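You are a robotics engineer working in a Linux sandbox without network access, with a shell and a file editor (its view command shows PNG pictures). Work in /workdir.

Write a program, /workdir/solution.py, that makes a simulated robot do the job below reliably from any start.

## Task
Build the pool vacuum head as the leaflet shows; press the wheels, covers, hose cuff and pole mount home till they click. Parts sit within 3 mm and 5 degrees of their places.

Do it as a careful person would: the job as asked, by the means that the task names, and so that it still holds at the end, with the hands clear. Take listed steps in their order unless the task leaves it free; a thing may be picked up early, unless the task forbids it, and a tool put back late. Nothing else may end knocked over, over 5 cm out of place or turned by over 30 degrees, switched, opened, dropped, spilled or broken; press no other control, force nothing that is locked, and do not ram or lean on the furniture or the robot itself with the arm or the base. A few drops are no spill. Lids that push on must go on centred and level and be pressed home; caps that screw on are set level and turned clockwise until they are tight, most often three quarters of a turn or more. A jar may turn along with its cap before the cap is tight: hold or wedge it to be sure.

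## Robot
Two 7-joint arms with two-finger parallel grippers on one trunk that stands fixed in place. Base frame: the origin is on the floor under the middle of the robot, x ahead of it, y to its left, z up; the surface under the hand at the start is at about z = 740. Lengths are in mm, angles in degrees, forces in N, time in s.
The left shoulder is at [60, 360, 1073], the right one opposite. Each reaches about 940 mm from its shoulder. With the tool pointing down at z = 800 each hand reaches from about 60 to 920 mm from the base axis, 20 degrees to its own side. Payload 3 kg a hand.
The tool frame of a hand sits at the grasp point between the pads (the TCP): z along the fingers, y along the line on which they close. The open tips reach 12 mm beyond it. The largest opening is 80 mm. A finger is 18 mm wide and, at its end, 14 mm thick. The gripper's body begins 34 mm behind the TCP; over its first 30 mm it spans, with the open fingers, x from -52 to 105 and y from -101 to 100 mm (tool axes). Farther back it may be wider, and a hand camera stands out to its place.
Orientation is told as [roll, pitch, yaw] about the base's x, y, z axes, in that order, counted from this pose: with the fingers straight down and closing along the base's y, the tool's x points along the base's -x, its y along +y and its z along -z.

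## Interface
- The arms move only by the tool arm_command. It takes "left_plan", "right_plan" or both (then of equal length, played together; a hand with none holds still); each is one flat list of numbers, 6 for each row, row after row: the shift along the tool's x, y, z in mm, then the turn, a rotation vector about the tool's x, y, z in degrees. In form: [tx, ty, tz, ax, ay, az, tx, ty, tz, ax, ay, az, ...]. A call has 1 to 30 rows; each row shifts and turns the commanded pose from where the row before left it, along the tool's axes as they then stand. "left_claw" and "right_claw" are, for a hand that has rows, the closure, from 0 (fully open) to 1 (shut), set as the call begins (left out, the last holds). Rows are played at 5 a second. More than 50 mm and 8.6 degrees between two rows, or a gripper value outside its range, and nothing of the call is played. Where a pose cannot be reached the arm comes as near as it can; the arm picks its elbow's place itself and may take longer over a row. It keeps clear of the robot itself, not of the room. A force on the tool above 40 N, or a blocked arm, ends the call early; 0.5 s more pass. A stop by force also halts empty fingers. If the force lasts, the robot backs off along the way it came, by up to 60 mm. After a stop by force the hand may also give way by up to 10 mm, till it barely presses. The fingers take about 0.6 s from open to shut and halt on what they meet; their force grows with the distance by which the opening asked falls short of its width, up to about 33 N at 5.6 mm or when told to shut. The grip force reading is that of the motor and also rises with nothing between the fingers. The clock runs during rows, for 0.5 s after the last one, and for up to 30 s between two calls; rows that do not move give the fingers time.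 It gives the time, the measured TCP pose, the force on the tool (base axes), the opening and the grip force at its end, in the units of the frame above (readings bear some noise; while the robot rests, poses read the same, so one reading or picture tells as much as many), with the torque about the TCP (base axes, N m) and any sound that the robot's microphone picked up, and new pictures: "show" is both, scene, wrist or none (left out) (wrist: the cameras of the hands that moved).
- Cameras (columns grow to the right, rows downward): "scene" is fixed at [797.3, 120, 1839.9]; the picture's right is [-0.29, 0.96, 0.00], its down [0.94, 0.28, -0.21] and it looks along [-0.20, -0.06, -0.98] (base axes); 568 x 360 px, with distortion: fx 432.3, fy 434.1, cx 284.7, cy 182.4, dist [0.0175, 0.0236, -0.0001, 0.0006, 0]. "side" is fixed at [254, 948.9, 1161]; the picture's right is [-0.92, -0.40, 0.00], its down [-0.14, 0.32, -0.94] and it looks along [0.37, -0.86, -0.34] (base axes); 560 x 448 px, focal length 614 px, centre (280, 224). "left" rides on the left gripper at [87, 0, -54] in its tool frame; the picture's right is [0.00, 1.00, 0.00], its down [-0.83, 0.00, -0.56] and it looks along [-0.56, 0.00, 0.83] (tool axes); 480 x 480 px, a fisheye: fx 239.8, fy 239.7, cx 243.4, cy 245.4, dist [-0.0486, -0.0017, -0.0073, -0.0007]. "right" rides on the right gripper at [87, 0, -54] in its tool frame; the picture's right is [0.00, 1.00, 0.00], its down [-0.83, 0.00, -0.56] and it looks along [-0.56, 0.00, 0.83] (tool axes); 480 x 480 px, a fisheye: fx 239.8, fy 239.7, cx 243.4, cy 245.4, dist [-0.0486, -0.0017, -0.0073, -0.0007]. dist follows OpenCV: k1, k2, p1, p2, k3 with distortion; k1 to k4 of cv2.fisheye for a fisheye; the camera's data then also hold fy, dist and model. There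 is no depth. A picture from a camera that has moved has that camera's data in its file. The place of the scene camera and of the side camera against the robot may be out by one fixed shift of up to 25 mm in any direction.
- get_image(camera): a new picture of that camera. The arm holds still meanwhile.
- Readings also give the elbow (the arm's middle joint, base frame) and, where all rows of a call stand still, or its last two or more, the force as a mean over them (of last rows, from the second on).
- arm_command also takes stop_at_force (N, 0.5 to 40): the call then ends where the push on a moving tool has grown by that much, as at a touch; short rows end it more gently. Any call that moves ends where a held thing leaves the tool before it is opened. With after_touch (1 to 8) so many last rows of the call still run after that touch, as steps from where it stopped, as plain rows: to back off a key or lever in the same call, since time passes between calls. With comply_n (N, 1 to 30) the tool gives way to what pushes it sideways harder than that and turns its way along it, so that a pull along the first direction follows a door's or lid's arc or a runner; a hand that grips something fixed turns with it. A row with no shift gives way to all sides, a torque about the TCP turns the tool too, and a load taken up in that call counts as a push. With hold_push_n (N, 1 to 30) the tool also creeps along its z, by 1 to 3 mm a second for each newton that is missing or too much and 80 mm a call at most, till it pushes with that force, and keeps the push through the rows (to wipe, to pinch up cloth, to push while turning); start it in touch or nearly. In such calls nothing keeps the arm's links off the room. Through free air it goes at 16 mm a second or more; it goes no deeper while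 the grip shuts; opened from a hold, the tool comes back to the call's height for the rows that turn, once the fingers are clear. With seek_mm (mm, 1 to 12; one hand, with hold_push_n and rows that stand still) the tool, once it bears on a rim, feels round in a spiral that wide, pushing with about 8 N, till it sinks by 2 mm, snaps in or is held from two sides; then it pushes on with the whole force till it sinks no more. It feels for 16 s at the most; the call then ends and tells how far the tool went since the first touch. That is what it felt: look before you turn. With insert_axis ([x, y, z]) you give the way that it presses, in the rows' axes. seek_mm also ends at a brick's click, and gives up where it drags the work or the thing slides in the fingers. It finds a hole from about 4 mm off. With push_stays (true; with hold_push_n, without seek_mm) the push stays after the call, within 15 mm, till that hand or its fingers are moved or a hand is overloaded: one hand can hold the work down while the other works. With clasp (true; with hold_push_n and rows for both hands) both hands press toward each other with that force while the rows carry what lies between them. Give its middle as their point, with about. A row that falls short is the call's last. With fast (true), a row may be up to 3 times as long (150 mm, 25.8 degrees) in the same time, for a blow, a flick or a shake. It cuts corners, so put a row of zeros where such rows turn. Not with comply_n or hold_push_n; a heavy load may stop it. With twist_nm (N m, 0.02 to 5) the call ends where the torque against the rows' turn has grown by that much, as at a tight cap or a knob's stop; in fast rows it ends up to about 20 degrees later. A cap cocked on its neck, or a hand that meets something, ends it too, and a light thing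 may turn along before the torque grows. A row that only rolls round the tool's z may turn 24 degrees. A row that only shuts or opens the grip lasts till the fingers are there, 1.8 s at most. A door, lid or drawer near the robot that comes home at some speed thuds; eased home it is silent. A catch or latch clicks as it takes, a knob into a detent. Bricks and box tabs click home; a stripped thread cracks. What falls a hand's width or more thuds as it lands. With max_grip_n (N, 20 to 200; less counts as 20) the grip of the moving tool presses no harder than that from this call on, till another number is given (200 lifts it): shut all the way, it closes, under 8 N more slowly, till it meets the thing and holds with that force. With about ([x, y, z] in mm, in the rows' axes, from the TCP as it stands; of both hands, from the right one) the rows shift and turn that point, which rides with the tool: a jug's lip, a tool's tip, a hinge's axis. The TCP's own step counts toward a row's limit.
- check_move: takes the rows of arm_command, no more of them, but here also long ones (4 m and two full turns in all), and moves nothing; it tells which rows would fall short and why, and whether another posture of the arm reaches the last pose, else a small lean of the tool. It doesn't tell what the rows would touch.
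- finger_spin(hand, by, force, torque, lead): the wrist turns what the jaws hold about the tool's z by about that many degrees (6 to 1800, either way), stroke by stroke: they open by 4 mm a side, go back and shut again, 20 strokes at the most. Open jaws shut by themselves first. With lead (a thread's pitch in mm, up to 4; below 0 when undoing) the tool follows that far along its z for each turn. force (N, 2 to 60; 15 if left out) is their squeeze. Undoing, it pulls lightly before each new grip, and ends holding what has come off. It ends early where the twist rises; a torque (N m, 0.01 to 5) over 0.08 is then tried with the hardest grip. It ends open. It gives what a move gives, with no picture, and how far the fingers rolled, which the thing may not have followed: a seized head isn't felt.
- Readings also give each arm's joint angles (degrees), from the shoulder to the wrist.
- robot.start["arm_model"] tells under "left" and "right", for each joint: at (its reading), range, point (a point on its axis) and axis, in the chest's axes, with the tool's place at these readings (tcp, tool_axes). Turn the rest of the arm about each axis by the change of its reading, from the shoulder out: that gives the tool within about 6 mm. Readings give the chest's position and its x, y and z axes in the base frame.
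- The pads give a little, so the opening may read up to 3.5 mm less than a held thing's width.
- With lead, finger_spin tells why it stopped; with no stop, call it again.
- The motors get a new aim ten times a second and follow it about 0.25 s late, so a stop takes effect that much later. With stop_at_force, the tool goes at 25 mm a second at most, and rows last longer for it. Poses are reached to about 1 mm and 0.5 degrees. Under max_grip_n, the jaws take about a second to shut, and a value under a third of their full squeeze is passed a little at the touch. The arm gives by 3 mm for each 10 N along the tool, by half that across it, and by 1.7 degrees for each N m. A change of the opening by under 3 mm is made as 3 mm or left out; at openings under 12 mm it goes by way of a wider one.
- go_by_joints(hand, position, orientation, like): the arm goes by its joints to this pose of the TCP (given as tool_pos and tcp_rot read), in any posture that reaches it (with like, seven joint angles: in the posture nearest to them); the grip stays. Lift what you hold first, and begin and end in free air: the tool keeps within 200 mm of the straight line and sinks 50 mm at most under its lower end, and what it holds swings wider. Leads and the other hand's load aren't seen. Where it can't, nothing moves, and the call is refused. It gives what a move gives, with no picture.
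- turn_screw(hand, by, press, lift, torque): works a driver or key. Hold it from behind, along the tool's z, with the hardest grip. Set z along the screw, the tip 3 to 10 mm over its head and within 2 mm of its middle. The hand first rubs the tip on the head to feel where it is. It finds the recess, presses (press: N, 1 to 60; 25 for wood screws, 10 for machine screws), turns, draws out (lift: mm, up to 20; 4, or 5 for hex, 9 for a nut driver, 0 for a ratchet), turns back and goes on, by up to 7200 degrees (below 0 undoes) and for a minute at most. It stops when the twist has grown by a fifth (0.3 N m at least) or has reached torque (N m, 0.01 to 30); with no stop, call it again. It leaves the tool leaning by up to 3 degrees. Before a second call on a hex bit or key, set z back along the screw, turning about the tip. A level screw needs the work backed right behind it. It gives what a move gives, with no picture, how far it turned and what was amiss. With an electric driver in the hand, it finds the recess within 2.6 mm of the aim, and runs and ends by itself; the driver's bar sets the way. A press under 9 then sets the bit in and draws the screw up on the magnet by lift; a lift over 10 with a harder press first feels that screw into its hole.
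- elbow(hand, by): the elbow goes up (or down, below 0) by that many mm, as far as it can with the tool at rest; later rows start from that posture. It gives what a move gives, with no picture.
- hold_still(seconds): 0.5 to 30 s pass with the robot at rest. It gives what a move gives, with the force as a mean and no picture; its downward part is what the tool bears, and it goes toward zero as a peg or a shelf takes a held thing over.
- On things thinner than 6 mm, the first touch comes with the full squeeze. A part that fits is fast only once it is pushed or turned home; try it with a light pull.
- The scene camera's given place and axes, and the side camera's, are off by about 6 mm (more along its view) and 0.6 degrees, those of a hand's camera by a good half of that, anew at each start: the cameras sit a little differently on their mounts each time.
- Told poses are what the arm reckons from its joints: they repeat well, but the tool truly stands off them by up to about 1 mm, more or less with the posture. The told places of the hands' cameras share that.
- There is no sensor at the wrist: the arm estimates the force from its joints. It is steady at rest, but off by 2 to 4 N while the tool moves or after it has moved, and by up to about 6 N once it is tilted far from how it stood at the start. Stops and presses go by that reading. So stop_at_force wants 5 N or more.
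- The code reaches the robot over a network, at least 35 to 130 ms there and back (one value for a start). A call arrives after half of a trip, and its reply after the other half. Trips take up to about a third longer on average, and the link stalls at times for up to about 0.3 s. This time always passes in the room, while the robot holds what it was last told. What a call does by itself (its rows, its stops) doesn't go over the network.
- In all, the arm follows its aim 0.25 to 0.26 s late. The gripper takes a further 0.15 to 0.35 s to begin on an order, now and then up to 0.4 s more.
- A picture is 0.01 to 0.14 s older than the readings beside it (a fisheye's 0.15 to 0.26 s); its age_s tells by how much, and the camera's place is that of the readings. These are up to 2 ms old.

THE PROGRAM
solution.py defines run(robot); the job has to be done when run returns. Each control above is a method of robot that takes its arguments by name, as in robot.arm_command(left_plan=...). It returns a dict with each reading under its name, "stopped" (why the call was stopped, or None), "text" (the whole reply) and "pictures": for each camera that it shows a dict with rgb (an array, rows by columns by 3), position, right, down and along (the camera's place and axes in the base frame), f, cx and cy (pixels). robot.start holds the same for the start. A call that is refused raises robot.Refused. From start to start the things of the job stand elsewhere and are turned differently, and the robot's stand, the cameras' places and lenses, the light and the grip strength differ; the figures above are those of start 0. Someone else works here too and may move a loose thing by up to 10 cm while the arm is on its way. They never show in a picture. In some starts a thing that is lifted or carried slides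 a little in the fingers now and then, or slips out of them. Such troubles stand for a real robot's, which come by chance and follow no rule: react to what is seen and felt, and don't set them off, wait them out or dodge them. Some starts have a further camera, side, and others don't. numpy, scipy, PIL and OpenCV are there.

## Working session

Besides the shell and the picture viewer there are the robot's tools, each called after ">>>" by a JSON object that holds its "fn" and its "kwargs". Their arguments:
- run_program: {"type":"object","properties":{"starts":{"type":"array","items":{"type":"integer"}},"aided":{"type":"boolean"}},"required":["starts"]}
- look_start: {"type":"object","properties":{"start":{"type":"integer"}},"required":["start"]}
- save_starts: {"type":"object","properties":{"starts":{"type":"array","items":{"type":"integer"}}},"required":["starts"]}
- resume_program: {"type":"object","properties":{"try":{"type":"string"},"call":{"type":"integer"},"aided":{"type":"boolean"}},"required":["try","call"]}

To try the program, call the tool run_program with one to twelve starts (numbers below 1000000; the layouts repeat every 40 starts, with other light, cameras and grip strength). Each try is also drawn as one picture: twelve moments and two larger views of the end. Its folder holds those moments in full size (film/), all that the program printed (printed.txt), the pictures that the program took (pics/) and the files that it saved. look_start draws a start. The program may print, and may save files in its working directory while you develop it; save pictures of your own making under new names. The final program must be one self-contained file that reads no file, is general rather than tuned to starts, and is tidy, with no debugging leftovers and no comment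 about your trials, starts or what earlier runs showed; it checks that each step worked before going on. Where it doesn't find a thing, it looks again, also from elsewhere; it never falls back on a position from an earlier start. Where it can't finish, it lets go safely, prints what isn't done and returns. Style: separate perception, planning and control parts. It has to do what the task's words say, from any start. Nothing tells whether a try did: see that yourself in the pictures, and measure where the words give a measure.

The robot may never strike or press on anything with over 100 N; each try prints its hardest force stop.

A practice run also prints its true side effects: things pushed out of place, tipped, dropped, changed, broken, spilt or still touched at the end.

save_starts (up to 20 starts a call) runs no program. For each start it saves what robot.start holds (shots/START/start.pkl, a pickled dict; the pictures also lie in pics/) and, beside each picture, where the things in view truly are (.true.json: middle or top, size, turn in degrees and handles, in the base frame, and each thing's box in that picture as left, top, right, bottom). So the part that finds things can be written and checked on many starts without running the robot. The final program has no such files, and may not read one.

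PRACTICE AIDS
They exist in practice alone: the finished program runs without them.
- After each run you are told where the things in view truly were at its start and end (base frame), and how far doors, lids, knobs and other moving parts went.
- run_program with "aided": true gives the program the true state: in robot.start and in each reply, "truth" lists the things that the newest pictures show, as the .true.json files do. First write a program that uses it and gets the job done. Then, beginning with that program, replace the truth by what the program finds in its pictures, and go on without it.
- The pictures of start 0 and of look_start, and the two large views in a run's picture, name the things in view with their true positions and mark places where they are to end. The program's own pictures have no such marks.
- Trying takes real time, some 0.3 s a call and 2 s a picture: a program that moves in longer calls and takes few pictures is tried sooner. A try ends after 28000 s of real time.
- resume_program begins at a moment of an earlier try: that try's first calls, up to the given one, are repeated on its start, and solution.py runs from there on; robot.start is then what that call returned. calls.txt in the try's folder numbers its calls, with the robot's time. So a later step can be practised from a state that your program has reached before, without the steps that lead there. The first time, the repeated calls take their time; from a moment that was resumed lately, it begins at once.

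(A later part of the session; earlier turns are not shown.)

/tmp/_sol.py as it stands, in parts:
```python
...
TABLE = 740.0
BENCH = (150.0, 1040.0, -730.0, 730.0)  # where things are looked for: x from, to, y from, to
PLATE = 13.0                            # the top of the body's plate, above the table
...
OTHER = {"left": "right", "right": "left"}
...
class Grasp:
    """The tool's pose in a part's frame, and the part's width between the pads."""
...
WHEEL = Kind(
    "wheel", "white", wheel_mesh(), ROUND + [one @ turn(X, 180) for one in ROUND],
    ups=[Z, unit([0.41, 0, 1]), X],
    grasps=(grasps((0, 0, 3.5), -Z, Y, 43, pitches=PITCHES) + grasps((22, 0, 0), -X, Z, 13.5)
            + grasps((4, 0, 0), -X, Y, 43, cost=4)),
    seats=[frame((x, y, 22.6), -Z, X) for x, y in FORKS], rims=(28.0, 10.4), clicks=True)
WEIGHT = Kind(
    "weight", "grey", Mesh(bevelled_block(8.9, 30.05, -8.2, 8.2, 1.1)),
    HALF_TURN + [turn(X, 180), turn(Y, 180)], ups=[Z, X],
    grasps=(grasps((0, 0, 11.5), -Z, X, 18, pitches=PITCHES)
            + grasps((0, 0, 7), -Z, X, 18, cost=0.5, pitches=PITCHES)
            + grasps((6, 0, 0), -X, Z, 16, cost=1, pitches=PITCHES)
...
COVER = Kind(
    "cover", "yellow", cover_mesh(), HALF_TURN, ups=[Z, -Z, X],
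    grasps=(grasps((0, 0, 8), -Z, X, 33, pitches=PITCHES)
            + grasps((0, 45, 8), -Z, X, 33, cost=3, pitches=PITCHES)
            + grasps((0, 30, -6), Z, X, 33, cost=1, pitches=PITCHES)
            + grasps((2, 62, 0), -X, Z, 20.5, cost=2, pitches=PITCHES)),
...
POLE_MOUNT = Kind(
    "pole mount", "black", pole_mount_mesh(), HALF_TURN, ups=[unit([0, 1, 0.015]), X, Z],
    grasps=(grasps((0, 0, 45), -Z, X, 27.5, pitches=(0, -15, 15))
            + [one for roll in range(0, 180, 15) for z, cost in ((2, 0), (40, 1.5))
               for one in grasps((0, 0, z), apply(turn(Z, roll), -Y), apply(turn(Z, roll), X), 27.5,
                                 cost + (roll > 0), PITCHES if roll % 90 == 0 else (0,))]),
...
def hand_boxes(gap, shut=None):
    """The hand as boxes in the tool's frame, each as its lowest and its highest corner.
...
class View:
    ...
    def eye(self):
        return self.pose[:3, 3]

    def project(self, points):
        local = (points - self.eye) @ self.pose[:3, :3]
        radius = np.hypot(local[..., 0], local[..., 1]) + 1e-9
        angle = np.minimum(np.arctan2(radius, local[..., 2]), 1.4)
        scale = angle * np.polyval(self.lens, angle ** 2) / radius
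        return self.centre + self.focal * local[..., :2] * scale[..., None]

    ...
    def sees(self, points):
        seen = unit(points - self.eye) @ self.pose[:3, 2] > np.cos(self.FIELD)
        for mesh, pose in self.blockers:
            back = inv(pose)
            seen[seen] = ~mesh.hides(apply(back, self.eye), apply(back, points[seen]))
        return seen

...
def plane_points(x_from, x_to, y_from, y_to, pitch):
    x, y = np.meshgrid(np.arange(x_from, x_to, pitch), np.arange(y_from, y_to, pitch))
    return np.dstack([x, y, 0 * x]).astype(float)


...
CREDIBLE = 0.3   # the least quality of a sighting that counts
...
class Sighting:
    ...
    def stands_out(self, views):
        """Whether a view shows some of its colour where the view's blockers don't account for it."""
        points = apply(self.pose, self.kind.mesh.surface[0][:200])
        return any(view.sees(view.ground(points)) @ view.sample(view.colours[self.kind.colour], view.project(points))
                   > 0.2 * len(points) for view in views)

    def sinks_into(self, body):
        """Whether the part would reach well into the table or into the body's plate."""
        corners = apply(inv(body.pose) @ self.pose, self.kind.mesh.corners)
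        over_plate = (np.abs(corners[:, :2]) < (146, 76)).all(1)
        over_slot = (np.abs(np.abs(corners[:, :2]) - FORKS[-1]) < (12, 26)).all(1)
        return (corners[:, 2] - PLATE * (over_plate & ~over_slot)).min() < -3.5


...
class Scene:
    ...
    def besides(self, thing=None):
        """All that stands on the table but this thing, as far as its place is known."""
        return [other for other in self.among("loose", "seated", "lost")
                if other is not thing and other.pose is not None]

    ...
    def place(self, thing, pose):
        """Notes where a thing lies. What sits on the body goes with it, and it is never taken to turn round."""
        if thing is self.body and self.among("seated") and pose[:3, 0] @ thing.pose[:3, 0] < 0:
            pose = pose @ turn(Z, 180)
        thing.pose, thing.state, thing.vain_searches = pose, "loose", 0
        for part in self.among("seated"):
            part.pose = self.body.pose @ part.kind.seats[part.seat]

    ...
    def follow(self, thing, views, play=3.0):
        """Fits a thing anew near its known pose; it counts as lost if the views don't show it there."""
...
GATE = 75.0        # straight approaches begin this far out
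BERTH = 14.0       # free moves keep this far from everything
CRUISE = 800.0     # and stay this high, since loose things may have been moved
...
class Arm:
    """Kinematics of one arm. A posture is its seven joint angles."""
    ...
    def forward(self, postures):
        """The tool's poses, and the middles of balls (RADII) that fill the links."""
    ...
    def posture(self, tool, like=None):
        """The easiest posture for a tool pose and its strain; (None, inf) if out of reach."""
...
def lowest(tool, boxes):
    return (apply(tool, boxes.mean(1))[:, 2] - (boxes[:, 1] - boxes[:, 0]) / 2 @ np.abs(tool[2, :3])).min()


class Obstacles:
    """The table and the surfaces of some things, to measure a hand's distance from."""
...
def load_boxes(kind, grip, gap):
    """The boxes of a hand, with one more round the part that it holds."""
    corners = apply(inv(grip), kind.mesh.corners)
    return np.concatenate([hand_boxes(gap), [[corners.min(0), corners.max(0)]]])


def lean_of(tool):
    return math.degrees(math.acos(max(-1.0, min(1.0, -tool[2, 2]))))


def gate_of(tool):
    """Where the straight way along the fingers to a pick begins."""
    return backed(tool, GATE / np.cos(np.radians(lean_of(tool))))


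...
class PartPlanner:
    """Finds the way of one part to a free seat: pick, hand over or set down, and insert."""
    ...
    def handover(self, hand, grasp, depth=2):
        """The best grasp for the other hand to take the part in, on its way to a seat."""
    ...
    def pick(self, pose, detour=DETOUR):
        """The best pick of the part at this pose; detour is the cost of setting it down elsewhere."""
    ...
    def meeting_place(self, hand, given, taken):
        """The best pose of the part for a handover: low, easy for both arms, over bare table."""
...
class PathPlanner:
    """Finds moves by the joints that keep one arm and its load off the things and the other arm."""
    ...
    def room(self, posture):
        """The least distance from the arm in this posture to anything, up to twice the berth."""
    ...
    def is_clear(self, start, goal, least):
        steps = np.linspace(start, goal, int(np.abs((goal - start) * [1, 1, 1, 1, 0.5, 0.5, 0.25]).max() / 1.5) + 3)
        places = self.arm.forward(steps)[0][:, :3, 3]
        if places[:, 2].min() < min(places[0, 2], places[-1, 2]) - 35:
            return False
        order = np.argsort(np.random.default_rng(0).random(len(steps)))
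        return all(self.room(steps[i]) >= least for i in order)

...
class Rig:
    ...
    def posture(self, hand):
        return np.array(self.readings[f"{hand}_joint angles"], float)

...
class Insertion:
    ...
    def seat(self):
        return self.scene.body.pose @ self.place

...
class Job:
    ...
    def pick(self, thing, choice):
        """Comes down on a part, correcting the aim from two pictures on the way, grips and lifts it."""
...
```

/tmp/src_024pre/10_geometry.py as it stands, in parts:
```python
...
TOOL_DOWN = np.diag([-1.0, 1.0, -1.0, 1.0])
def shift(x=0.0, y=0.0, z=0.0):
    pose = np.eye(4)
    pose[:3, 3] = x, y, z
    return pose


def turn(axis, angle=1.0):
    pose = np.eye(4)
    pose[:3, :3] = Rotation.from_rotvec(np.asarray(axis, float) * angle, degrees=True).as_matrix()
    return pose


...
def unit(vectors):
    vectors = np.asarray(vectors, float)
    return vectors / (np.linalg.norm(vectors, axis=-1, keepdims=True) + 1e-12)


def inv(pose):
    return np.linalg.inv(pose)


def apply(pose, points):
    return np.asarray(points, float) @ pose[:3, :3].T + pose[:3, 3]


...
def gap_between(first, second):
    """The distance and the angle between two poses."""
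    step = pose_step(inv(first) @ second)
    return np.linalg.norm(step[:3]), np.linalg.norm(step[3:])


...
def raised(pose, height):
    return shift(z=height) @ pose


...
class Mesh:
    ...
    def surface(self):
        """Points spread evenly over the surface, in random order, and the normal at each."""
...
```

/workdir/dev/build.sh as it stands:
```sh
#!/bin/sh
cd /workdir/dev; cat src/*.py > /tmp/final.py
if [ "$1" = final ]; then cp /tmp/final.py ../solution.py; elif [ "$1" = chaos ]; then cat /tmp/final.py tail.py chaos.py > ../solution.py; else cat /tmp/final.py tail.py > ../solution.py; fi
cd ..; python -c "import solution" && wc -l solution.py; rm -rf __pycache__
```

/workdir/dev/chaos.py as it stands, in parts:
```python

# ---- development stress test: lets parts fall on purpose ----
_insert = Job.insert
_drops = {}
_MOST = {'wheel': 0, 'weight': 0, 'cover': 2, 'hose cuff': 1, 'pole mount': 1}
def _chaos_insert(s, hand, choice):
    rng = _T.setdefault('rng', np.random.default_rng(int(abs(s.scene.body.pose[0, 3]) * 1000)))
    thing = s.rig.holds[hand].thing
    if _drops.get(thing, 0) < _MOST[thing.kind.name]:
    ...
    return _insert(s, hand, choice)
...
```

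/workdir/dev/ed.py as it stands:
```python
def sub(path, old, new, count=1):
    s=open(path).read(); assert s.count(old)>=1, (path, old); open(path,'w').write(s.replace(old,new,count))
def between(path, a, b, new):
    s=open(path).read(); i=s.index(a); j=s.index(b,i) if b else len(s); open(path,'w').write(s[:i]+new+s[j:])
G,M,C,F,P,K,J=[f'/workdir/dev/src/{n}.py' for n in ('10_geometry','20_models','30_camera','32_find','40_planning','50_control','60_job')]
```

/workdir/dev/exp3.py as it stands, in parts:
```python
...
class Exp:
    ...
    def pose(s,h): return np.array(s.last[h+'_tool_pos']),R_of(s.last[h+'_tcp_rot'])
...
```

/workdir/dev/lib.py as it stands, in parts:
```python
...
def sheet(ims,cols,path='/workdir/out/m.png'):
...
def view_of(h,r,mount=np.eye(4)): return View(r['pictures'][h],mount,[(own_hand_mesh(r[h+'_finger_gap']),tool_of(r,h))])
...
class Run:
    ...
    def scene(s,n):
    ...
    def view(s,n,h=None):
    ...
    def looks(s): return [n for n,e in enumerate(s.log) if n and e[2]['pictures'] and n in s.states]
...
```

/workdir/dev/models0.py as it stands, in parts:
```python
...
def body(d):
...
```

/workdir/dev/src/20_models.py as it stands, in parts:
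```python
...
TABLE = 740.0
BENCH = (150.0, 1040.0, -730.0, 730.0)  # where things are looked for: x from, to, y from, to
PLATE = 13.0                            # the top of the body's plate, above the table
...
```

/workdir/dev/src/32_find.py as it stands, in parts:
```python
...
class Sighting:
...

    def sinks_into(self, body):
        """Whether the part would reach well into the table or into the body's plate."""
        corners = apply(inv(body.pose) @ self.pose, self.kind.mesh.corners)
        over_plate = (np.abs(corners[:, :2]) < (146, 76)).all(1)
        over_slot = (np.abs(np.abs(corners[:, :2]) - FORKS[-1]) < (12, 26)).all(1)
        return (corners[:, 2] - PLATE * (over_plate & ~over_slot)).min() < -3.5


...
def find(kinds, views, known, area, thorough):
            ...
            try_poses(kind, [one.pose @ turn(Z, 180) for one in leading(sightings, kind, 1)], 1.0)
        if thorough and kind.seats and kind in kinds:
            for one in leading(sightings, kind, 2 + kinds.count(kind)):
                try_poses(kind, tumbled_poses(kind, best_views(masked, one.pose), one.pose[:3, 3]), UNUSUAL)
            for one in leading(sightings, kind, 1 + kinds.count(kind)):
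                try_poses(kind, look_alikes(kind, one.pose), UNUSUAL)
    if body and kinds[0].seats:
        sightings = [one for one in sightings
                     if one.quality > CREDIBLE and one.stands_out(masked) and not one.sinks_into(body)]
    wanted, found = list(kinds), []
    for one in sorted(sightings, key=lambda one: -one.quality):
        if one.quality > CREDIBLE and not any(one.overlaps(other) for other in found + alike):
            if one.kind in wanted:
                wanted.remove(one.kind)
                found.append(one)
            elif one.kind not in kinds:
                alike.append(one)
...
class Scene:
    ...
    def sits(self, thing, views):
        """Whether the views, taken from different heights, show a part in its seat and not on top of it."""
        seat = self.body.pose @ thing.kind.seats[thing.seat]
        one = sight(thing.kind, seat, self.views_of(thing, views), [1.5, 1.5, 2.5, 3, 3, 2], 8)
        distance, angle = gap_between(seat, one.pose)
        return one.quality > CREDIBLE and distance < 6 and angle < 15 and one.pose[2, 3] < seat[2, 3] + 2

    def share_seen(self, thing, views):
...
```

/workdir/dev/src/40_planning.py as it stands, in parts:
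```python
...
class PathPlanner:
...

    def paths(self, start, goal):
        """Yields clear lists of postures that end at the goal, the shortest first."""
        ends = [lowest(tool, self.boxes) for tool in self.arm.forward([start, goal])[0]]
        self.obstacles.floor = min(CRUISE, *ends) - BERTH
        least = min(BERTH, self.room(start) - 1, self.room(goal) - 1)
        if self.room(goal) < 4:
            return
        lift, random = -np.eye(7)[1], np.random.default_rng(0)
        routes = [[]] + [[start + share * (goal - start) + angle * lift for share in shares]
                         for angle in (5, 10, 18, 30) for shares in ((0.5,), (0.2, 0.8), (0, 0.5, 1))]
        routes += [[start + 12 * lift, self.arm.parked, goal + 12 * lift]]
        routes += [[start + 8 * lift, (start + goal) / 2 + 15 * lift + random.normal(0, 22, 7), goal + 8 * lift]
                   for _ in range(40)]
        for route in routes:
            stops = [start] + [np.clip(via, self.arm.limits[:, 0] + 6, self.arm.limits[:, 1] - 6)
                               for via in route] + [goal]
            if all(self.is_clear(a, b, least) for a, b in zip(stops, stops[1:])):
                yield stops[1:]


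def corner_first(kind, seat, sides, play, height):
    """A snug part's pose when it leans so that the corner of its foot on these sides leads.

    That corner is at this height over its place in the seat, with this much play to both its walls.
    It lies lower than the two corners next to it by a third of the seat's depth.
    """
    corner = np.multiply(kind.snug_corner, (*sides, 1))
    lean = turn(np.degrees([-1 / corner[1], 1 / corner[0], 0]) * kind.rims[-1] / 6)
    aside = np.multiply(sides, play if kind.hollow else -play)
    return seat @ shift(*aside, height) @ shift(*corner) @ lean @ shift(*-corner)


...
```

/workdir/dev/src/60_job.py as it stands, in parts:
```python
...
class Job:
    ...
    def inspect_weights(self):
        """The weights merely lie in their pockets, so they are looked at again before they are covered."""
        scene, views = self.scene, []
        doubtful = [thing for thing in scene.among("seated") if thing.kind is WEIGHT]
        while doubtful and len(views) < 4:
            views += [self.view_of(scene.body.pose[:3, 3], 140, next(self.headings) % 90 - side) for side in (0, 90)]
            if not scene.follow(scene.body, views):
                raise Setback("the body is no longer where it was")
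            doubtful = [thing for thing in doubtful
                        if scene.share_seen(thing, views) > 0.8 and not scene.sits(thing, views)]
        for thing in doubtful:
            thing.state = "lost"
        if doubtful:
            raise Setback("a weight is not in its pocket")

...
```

View /workdir/out/m.png

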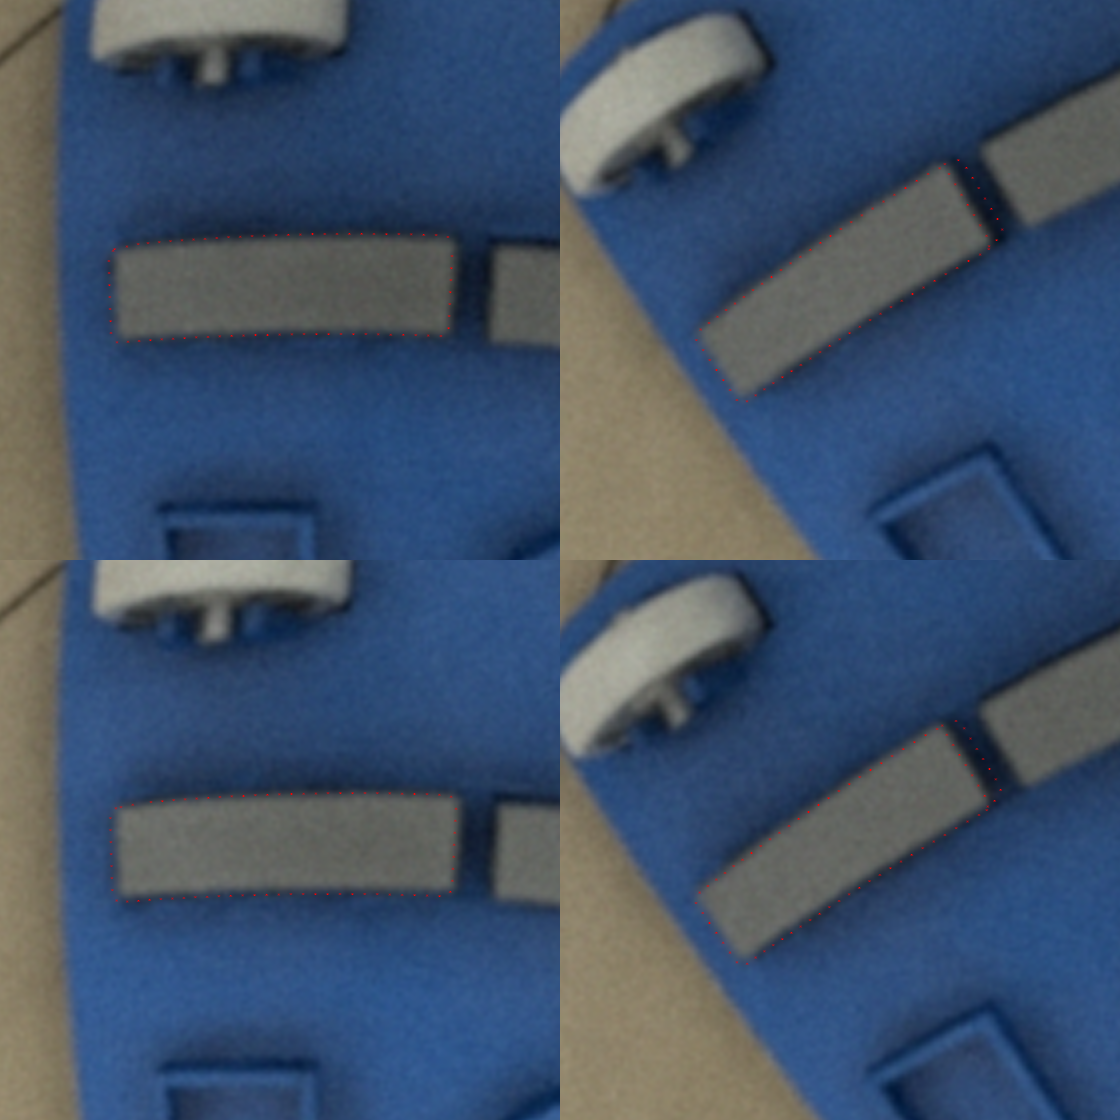

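```bash
cd /workdir/dev; cat > /tmp/v.py <<'E'
exec(open('/workdir/dev/lib.py').read())
ims=[]
for f in ('024_start135','023_start128'):
    R=Run(f); ns=[n for n in R.looks() if n<=26]
    grid=plane_points(0,1200,-950,950,2.5)+TABLE*Z
    tot=np.zeros(grid.shape); W=np.zeros(grid.shape[:2])+1e-30
    for n in ns:
        v=R.view(n); s=grid-v.eye; w=v.sees(grid.reshape(-1,3)).reshape(grid.shape[:2])*(s[...,2]/(s**2).sum(2))**8
        px=v.project(grid).astype(np.float32); tot+=w[...,None]*cv2.remap(v.rgb,px[...,0],px[...,1],cv2.INTER_LINEAR); W+=w
    im=np.ascontiguousarray((tot/W[...,None]).astype(np.uint8))
    print(grid[0,0],grid[0,-1],grid[-1,0])
    for x in range(100,1200,100): cv2.line(im,(int(x/2.5),0),(int(x/2.5),12),(255,0,0),1); cv2.line(im,(int(x/2.5),374),(int(x/2.5),386),(255,0,0),1)
    ims.append(im)
sheet(ims,2)
E
python /tmp/v.py
```

```text
[   0. -950.  740.] [1197.5 -950.   740. ] [  0.  947.5 740. ]
[   0. -950.  740.] [1197.5 -950.   740. ] [  0.  947.5 740. ]
```

View /workdir/out/m.png

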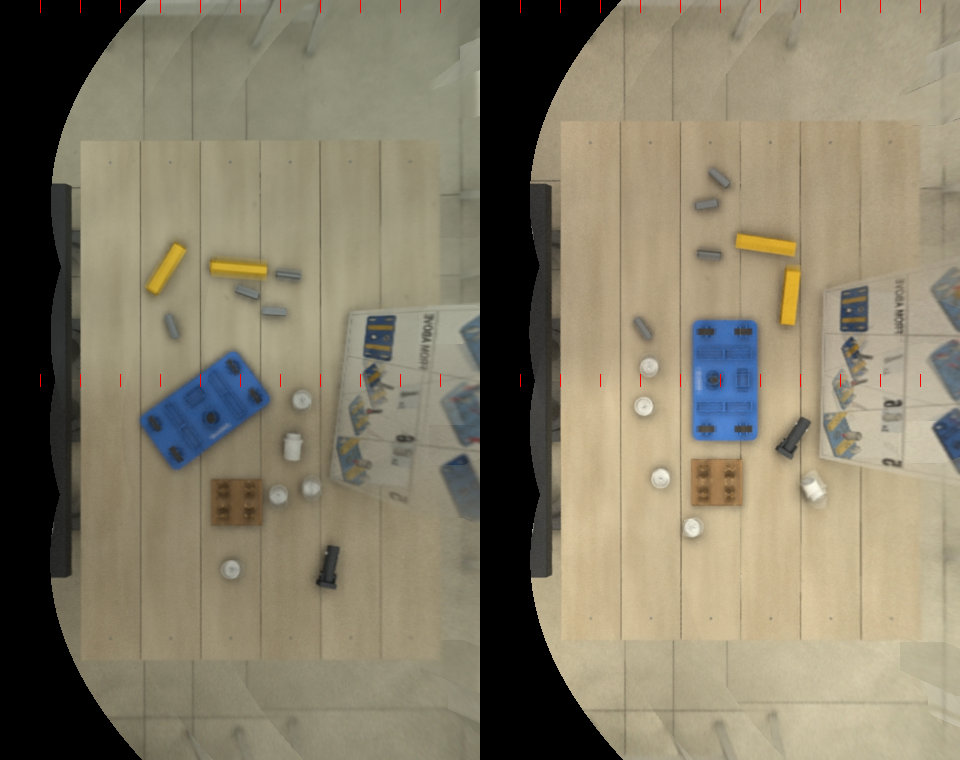

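```bash
cd /workdir/dev; cat > /tmp/e.py <<'E'
exec(open('/workdir/dev/ed.py').read())
sub(M,"BENCH = (150.0, 1040.0, -730.0, 730.0)","BENCH = (200.0, 1040.0, -730.0, 730.0)")
sub(F,'''    def sinks_into(self, body):
        """Whether the part would reach well into the table or into the body's plate."""
''','''    def can_lie_by(self, body):
        """Whether the part is on the bench, and would not reach well into it or into the body's plate."""
''')
sub(F,'''        return (corners[:, 2] - PLATE * (over_plate & ~over_slot)).min() < -3.5
''','''        on_bench = (self.pose[:2, 3] > BENCH[::2]).all() and (self.pose[:2, 3] < BENCH[1::2]).all()
        return on_bench and (corners[:, 2] - PLATE * (over_plate & ~over_slot)).min() > -3.5
''')
sub(F,"one.stands_out(masked) and not one.sinks_into(body)]","one.stands_out(masked) and one.can_lie_by(body)]")
sub(F,'''        distance, angle = gap_between(seat, one.pose)
        return one.quality > CREDIBLE and distance < 6 and angle < 15 and one.pose[2, 3] < seat[2, 3] + 2
''','''        x, y, z = (one.pose - seat)[:3, 3]
        return one.quality > CREDIBLE and np.hypot(x, y) < 5 and z < 2 and gap_between(seat, one.pose)[1] < 15
''')
sub(J,'''        while doubtful and len(views) < 4:
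            views += [self.view_of(scene.body.pose[:3, 3], 140, next(self.headings) % 90 - side) for side in (0, 90)]
            if not scene.follow(scene.body, views):
''','''        for headings in ((45, -60), (-15, 100)):
            if not doubtful:
                return
            views += [self.view_of(scene.body.pose[:3, 3], 140, heading) for heading in headings]
            if not scene.follow(scene.body, views):
''')
between(P,"    def paths(self, start, goal):","\n\ndef corner_first",'''    def clearing(self, posture, least):
        """The roomiest posture that is a short, clear step away from this one."""
        tool = self.arm.forward(posture)[0][0]
        steps = [self.arm.posture(shift(*60 * unit(way)) @ tool, posture)[0]
                 for way in itertools.product((-1, 0, 1), (0, -1, 1), (1, 0)) if any(way)]
        return max((step for step in steps if step is not None and self.is_clear(posture, step, least)),
                   key=self.room, default=posture)

    def routes(self, start, goal):
        """Lists of postures by way of which the arm might go, the shortest first."""
        lift, random = -np.eye(7)[1], np.random.default_rng(0)
        routes = [[]] + [[start + share * (goal - start) + angle * lift for share in shares]
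                         for angle in (5, 10, 18, 30) for shares in ((0.5,), (0.2, 0.8), (0, 0.5, 1))]
        routes += [[start + angle * lift, self.arm.parked, goal + angle * lift] for angle in (12, 0)]
        routes += [[start + 8 * lift, (start + goal) / 2 + 15 * lift + random.normal(0, 22, 7), goal + 8 * lift]
                   for _ in range(40)]
        return [[np.clip(via, self.arm.limits[:, 0] + 6, self.arm.limits[:, 1] - 6) for via in route]
                for route in routes]

    def paths(self, start, goal):
        """Yields clear lists of postures that end at the goal; if need be, they first step out of tight places."""
        ends = [lowest(tool, self.boxes) for tool in self.arm.forward([start, goal])[0]]
        self.obstacles.floor = min(CRUISE, *ends) - BERTH
        if self.room(goal) < 4:
            return
        for berth, roundabout in itertools.product((BERTH, BERTH / 2), (False, True)):
            least = min(berth, self.room(start) - 1, self.room(goal) - 1)
            head = [start] + [self.clearing(start, least) for _ in range(roundabout)]
            tail = [self.clearing(goal, least) for _ in range(roundabout)] + [goal]
            for route in self.routes(head[-1], tail[0]):
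                stops = head + route + tail
                if all(self.is_clear(a, b, least) for a, b in zip(stops, stops[1:])):
                    yield stops[1:]
''')
E
python /tmp/e.py; grep -n "def unit" -A4 src/10_geometry.py; cat > /workdir/dev/pathtest.py <<'E'
exec(open('/workdir/dev/lib.py').read())
rng=np.random.default_rng(1)
res={}
def old_paths(self,start,goal):
    ends = [lowest(tool, self.boxes) for tool in self.arm.forward([start, goal])[0]]
    self.obstacles.floor = min(CRUISE, *ends) - BERTH
    least = min(BERTH, self.room(start) - 1, self.room(goal) - 1)
    if self.room(goal) < 4: return
    for route in self.routes(start,goal):
        stops=[start]+route+[goal]
        if all(self.is_clear(a, b, least) for a, b in zip(stops, stops[1:])): yield stops[1:]
for f in sys.argv[1:]:
    R=Run(f); st=R.log[0][2]; arms={h:Arm(st['arm_model'][h],st['chest position']) for h in OTHER}
    for k in range(12):
        sc=R.scene(45 if 45 in R.states else 44)
        th=[t for t in sc.things if t.kind in (WHEEL,WEIGHT,POLE_MOUNT,COVER) and t.state=='loose']; th=th[rng.integers(len(th))]
        L=sc.leaflet.pose
        # next to the leaflet
        for _ in range(200):
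            p=th.pose.copy(); p=shift(*(L[:2,3]+rng.uniform([-220,-380],[30,380])),p[2,3])@turn(Z,rng.uniform(0,360))@shift(*-p[:3,3])@p
            d=Obstacles(sc.besides(th)).tree.query(apply(p,th.kind.mesh.surface[0]))[0].min()
            dl=Obstacles([sc.leaflet]).tree.query(apply(p,th.kind.mesh.surface[0]))[0].min()
            loc=(inv(L)@p)[:3,3]
            if d>15 and dl<120 and p[0,3]<900 and not (abs(loc[0])<210 and abs(loc[1])<98): break
        th.pose=p
        pl=PartPlanner(arms,sc,th); ch=pl.pick(p)
        if ch.cost==np.inf: res['nopick']=res.get('nopick',0)+1; print(f,k,th.kind.name,'nopick',np.round(loc),round(dl)); continue
        h=ch.hand; arm=arms[h]; like=arm.posture(ch.tool)[0]
        gate=arm.posture(gate_of(ch.tool),like)[0]; up=arm.posture(raised(ch.tool,GATE),like)[0]
        mid=arm.posture(shift(480,60*np.sign(arm.shoulder[1]),860)@turn(Z,rng.uniform(-90,90))@TOOL_DOWN)[0]
        o=arms[OTHER[h]]
        for name,a,b,boxes,ob in (('to',arm.parked,gate,hand_boxes(80),Obstacles(sc.besides())),('from',up,mid,load_boxes(th.kind,ch.grasp.pose,ch.grasp.width),Obstacles(sc.besides(th)))):
            if a is None or b is None: print('unreachable',name); continue
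            pp=PathPlanner(arm,boxes,ob,o,o.parked,hand_boxes(80))
            r0=next(old_paths(pp,a,b),None); t=time.time(); r1=next(pp.paths(a,b),None)
            key=(name,r0 is not None,r1 is not None); res[key]=res.get(key,0)+1
            if r0 is None or pp.room(a)<8: print(f,k,th.kind.name,name,'lean',round(lean_of(ch.tool)),'room',round(pp.room(a),1),round(pp.room(b),1),None if r1 is None else len(r1),round(time.time()-t,1),flush=True)
print(res)
E
python pathtest.py 024_start132 024_start133 024_start134 024_start135 023_start120 023_start121 023_start122 023_start123
```

```text
50:def unit(vectors):
51-    vectors = np.asarray(vectors, float)
52-    return vectors / (np.linalg.norm(vectors, axis=-1, keepdims=True) + 1e-12)
53-
54-
{('to', True, True): 96, ('from', True, True): 96}
```

```bash
cd /workdir/dev; cat > /tmp/v.py <<'E'
exec(open('/workdir/dev/lib.py').read())
R=Run('024_start132'); st=R.log[0][2]
arms={h:Arm(st['arm_model'][h],st['chest position']) for h in OTHER}
n=185; r=R.log[n][2]; sc=R.scene(n); S=R.states[n]
q=np.array(r['left_joint angles']); qo=np.array(r['right_joint angles'])
th=[t for t in sc.things if t.state=='held'][0]; g=Grasp(S['holds']['left'][0],43)
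boxes=load_boxes(th.kind,g.pose,r['left_finger_gap']); pl=PartPlanner(arms,sc,th)
ch=pl.handover('left',g); place=pl.meeting_place('left',g,Grasp(ch.tool,ch.grasp.width))
goal=arms['left'].posture(place@g.pose)[0]
pp=PathPlanner(arms['left'],boxes,Obstacles(sc.besides()),arms['right'],qo,hand_boxes(r['right_finger_gap']))
t=time.time(); p=next(pp.paths(q,goal)); print(np.round(arms['left'].forward(np.array([q]+p))[0][:,:3,3]),[round(pp.room(x)) for x in p],time.time()-t)
print(np.round(sc.leaflet.pose,2))
E
python /tmp/v.py; sed -i 's/\[-220,-380\],\[30,380\]/[-220,-380],[60,380]/; s/dl<120 and p\[0,3\]<900 and not (abs(loc\[0\])<210 and abs(loc\[1\])<98)/dl<130 and p[0,3]<900 and (abs(loc[0])>215 or k%2 and abs(loc[1])>100)/' pathtest.py; python pathtest.py 024_start132 024_start133 024_start134 024_start135 023_start120 023_start121 023_start122 023_start123
```

```text
[[ 858.  257.  837.]
 [ 858.  257.  837.]
 [ 330.  520. 1030.]
 [ 461.  130.  846.]
 [ 461.  130.  846.]] [13, 28, 14, 14] 0.23938918113708496
[[ 7.0000e-02  1.0000e+00 -1.0000e-02  8.9341e+02]
 [-1.0000e+00  7.0000e-02 -1.0000e-02 -6.6970e+01]
 [-1.0000e-02  1.0000e-02  1.0000e+00  7.4378e+02]
 [ 0.0000e+00  0.0000e+00  0.0000e+00  1.0000e+00]]
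{('to', True, True): 96, ('from', True, True): 96}
```

```bash
cd /workdir/dev; cat > /tmp/e.py <<'E'
exec(open('/workdir/dev/ed.py').read())
sub(P,"        routes += [[start + angle * lift, self.arm.parked, goal + angle * lift] for angle in (12, 0)]\n","        routes += [[start + 12 * lift, self.arm.parked, goal + 12 * lift], [self.arm.parked]]\n")
E
python /tmp/e.py; cat >> /tmp/v.py <<'E'
t=time.time(); c=pp.clearing(q,12); d=pp.clearing(goal,12); print(np.round(arms['left'].forward(np.array([c,d]))[0][:,:3,3]),pp.room(c),pp.room(d),pp.is_clear(c,d,12),time.time()-t)
E
python /tmp/v.py; ./build.sh
```

```text
[[ 858.  257.  837.]
 [ 330.  520. 1030.]
 [ 461.  130.  846.]] [28, 14] 0.2497999668121338
[[ 7.0000e-02  1.0000e+00 -1.0000e-02  8.9341e+02]
 [-1.0000e+00  7.0000e-02 -1.0000e-02 -6.6970e+01]
 [-1.0000e-02  1.0000e-02  1.0000e+00  7.4378e+02]
 [ 0.0000e+00  0.0000e+00  0.0000e+00  1.0000e+00]]
[[815. 257. 879.]
 [418. 130. 888.]] 28.0 28.0 True 0.7601065635681152
2219 solution.py
```

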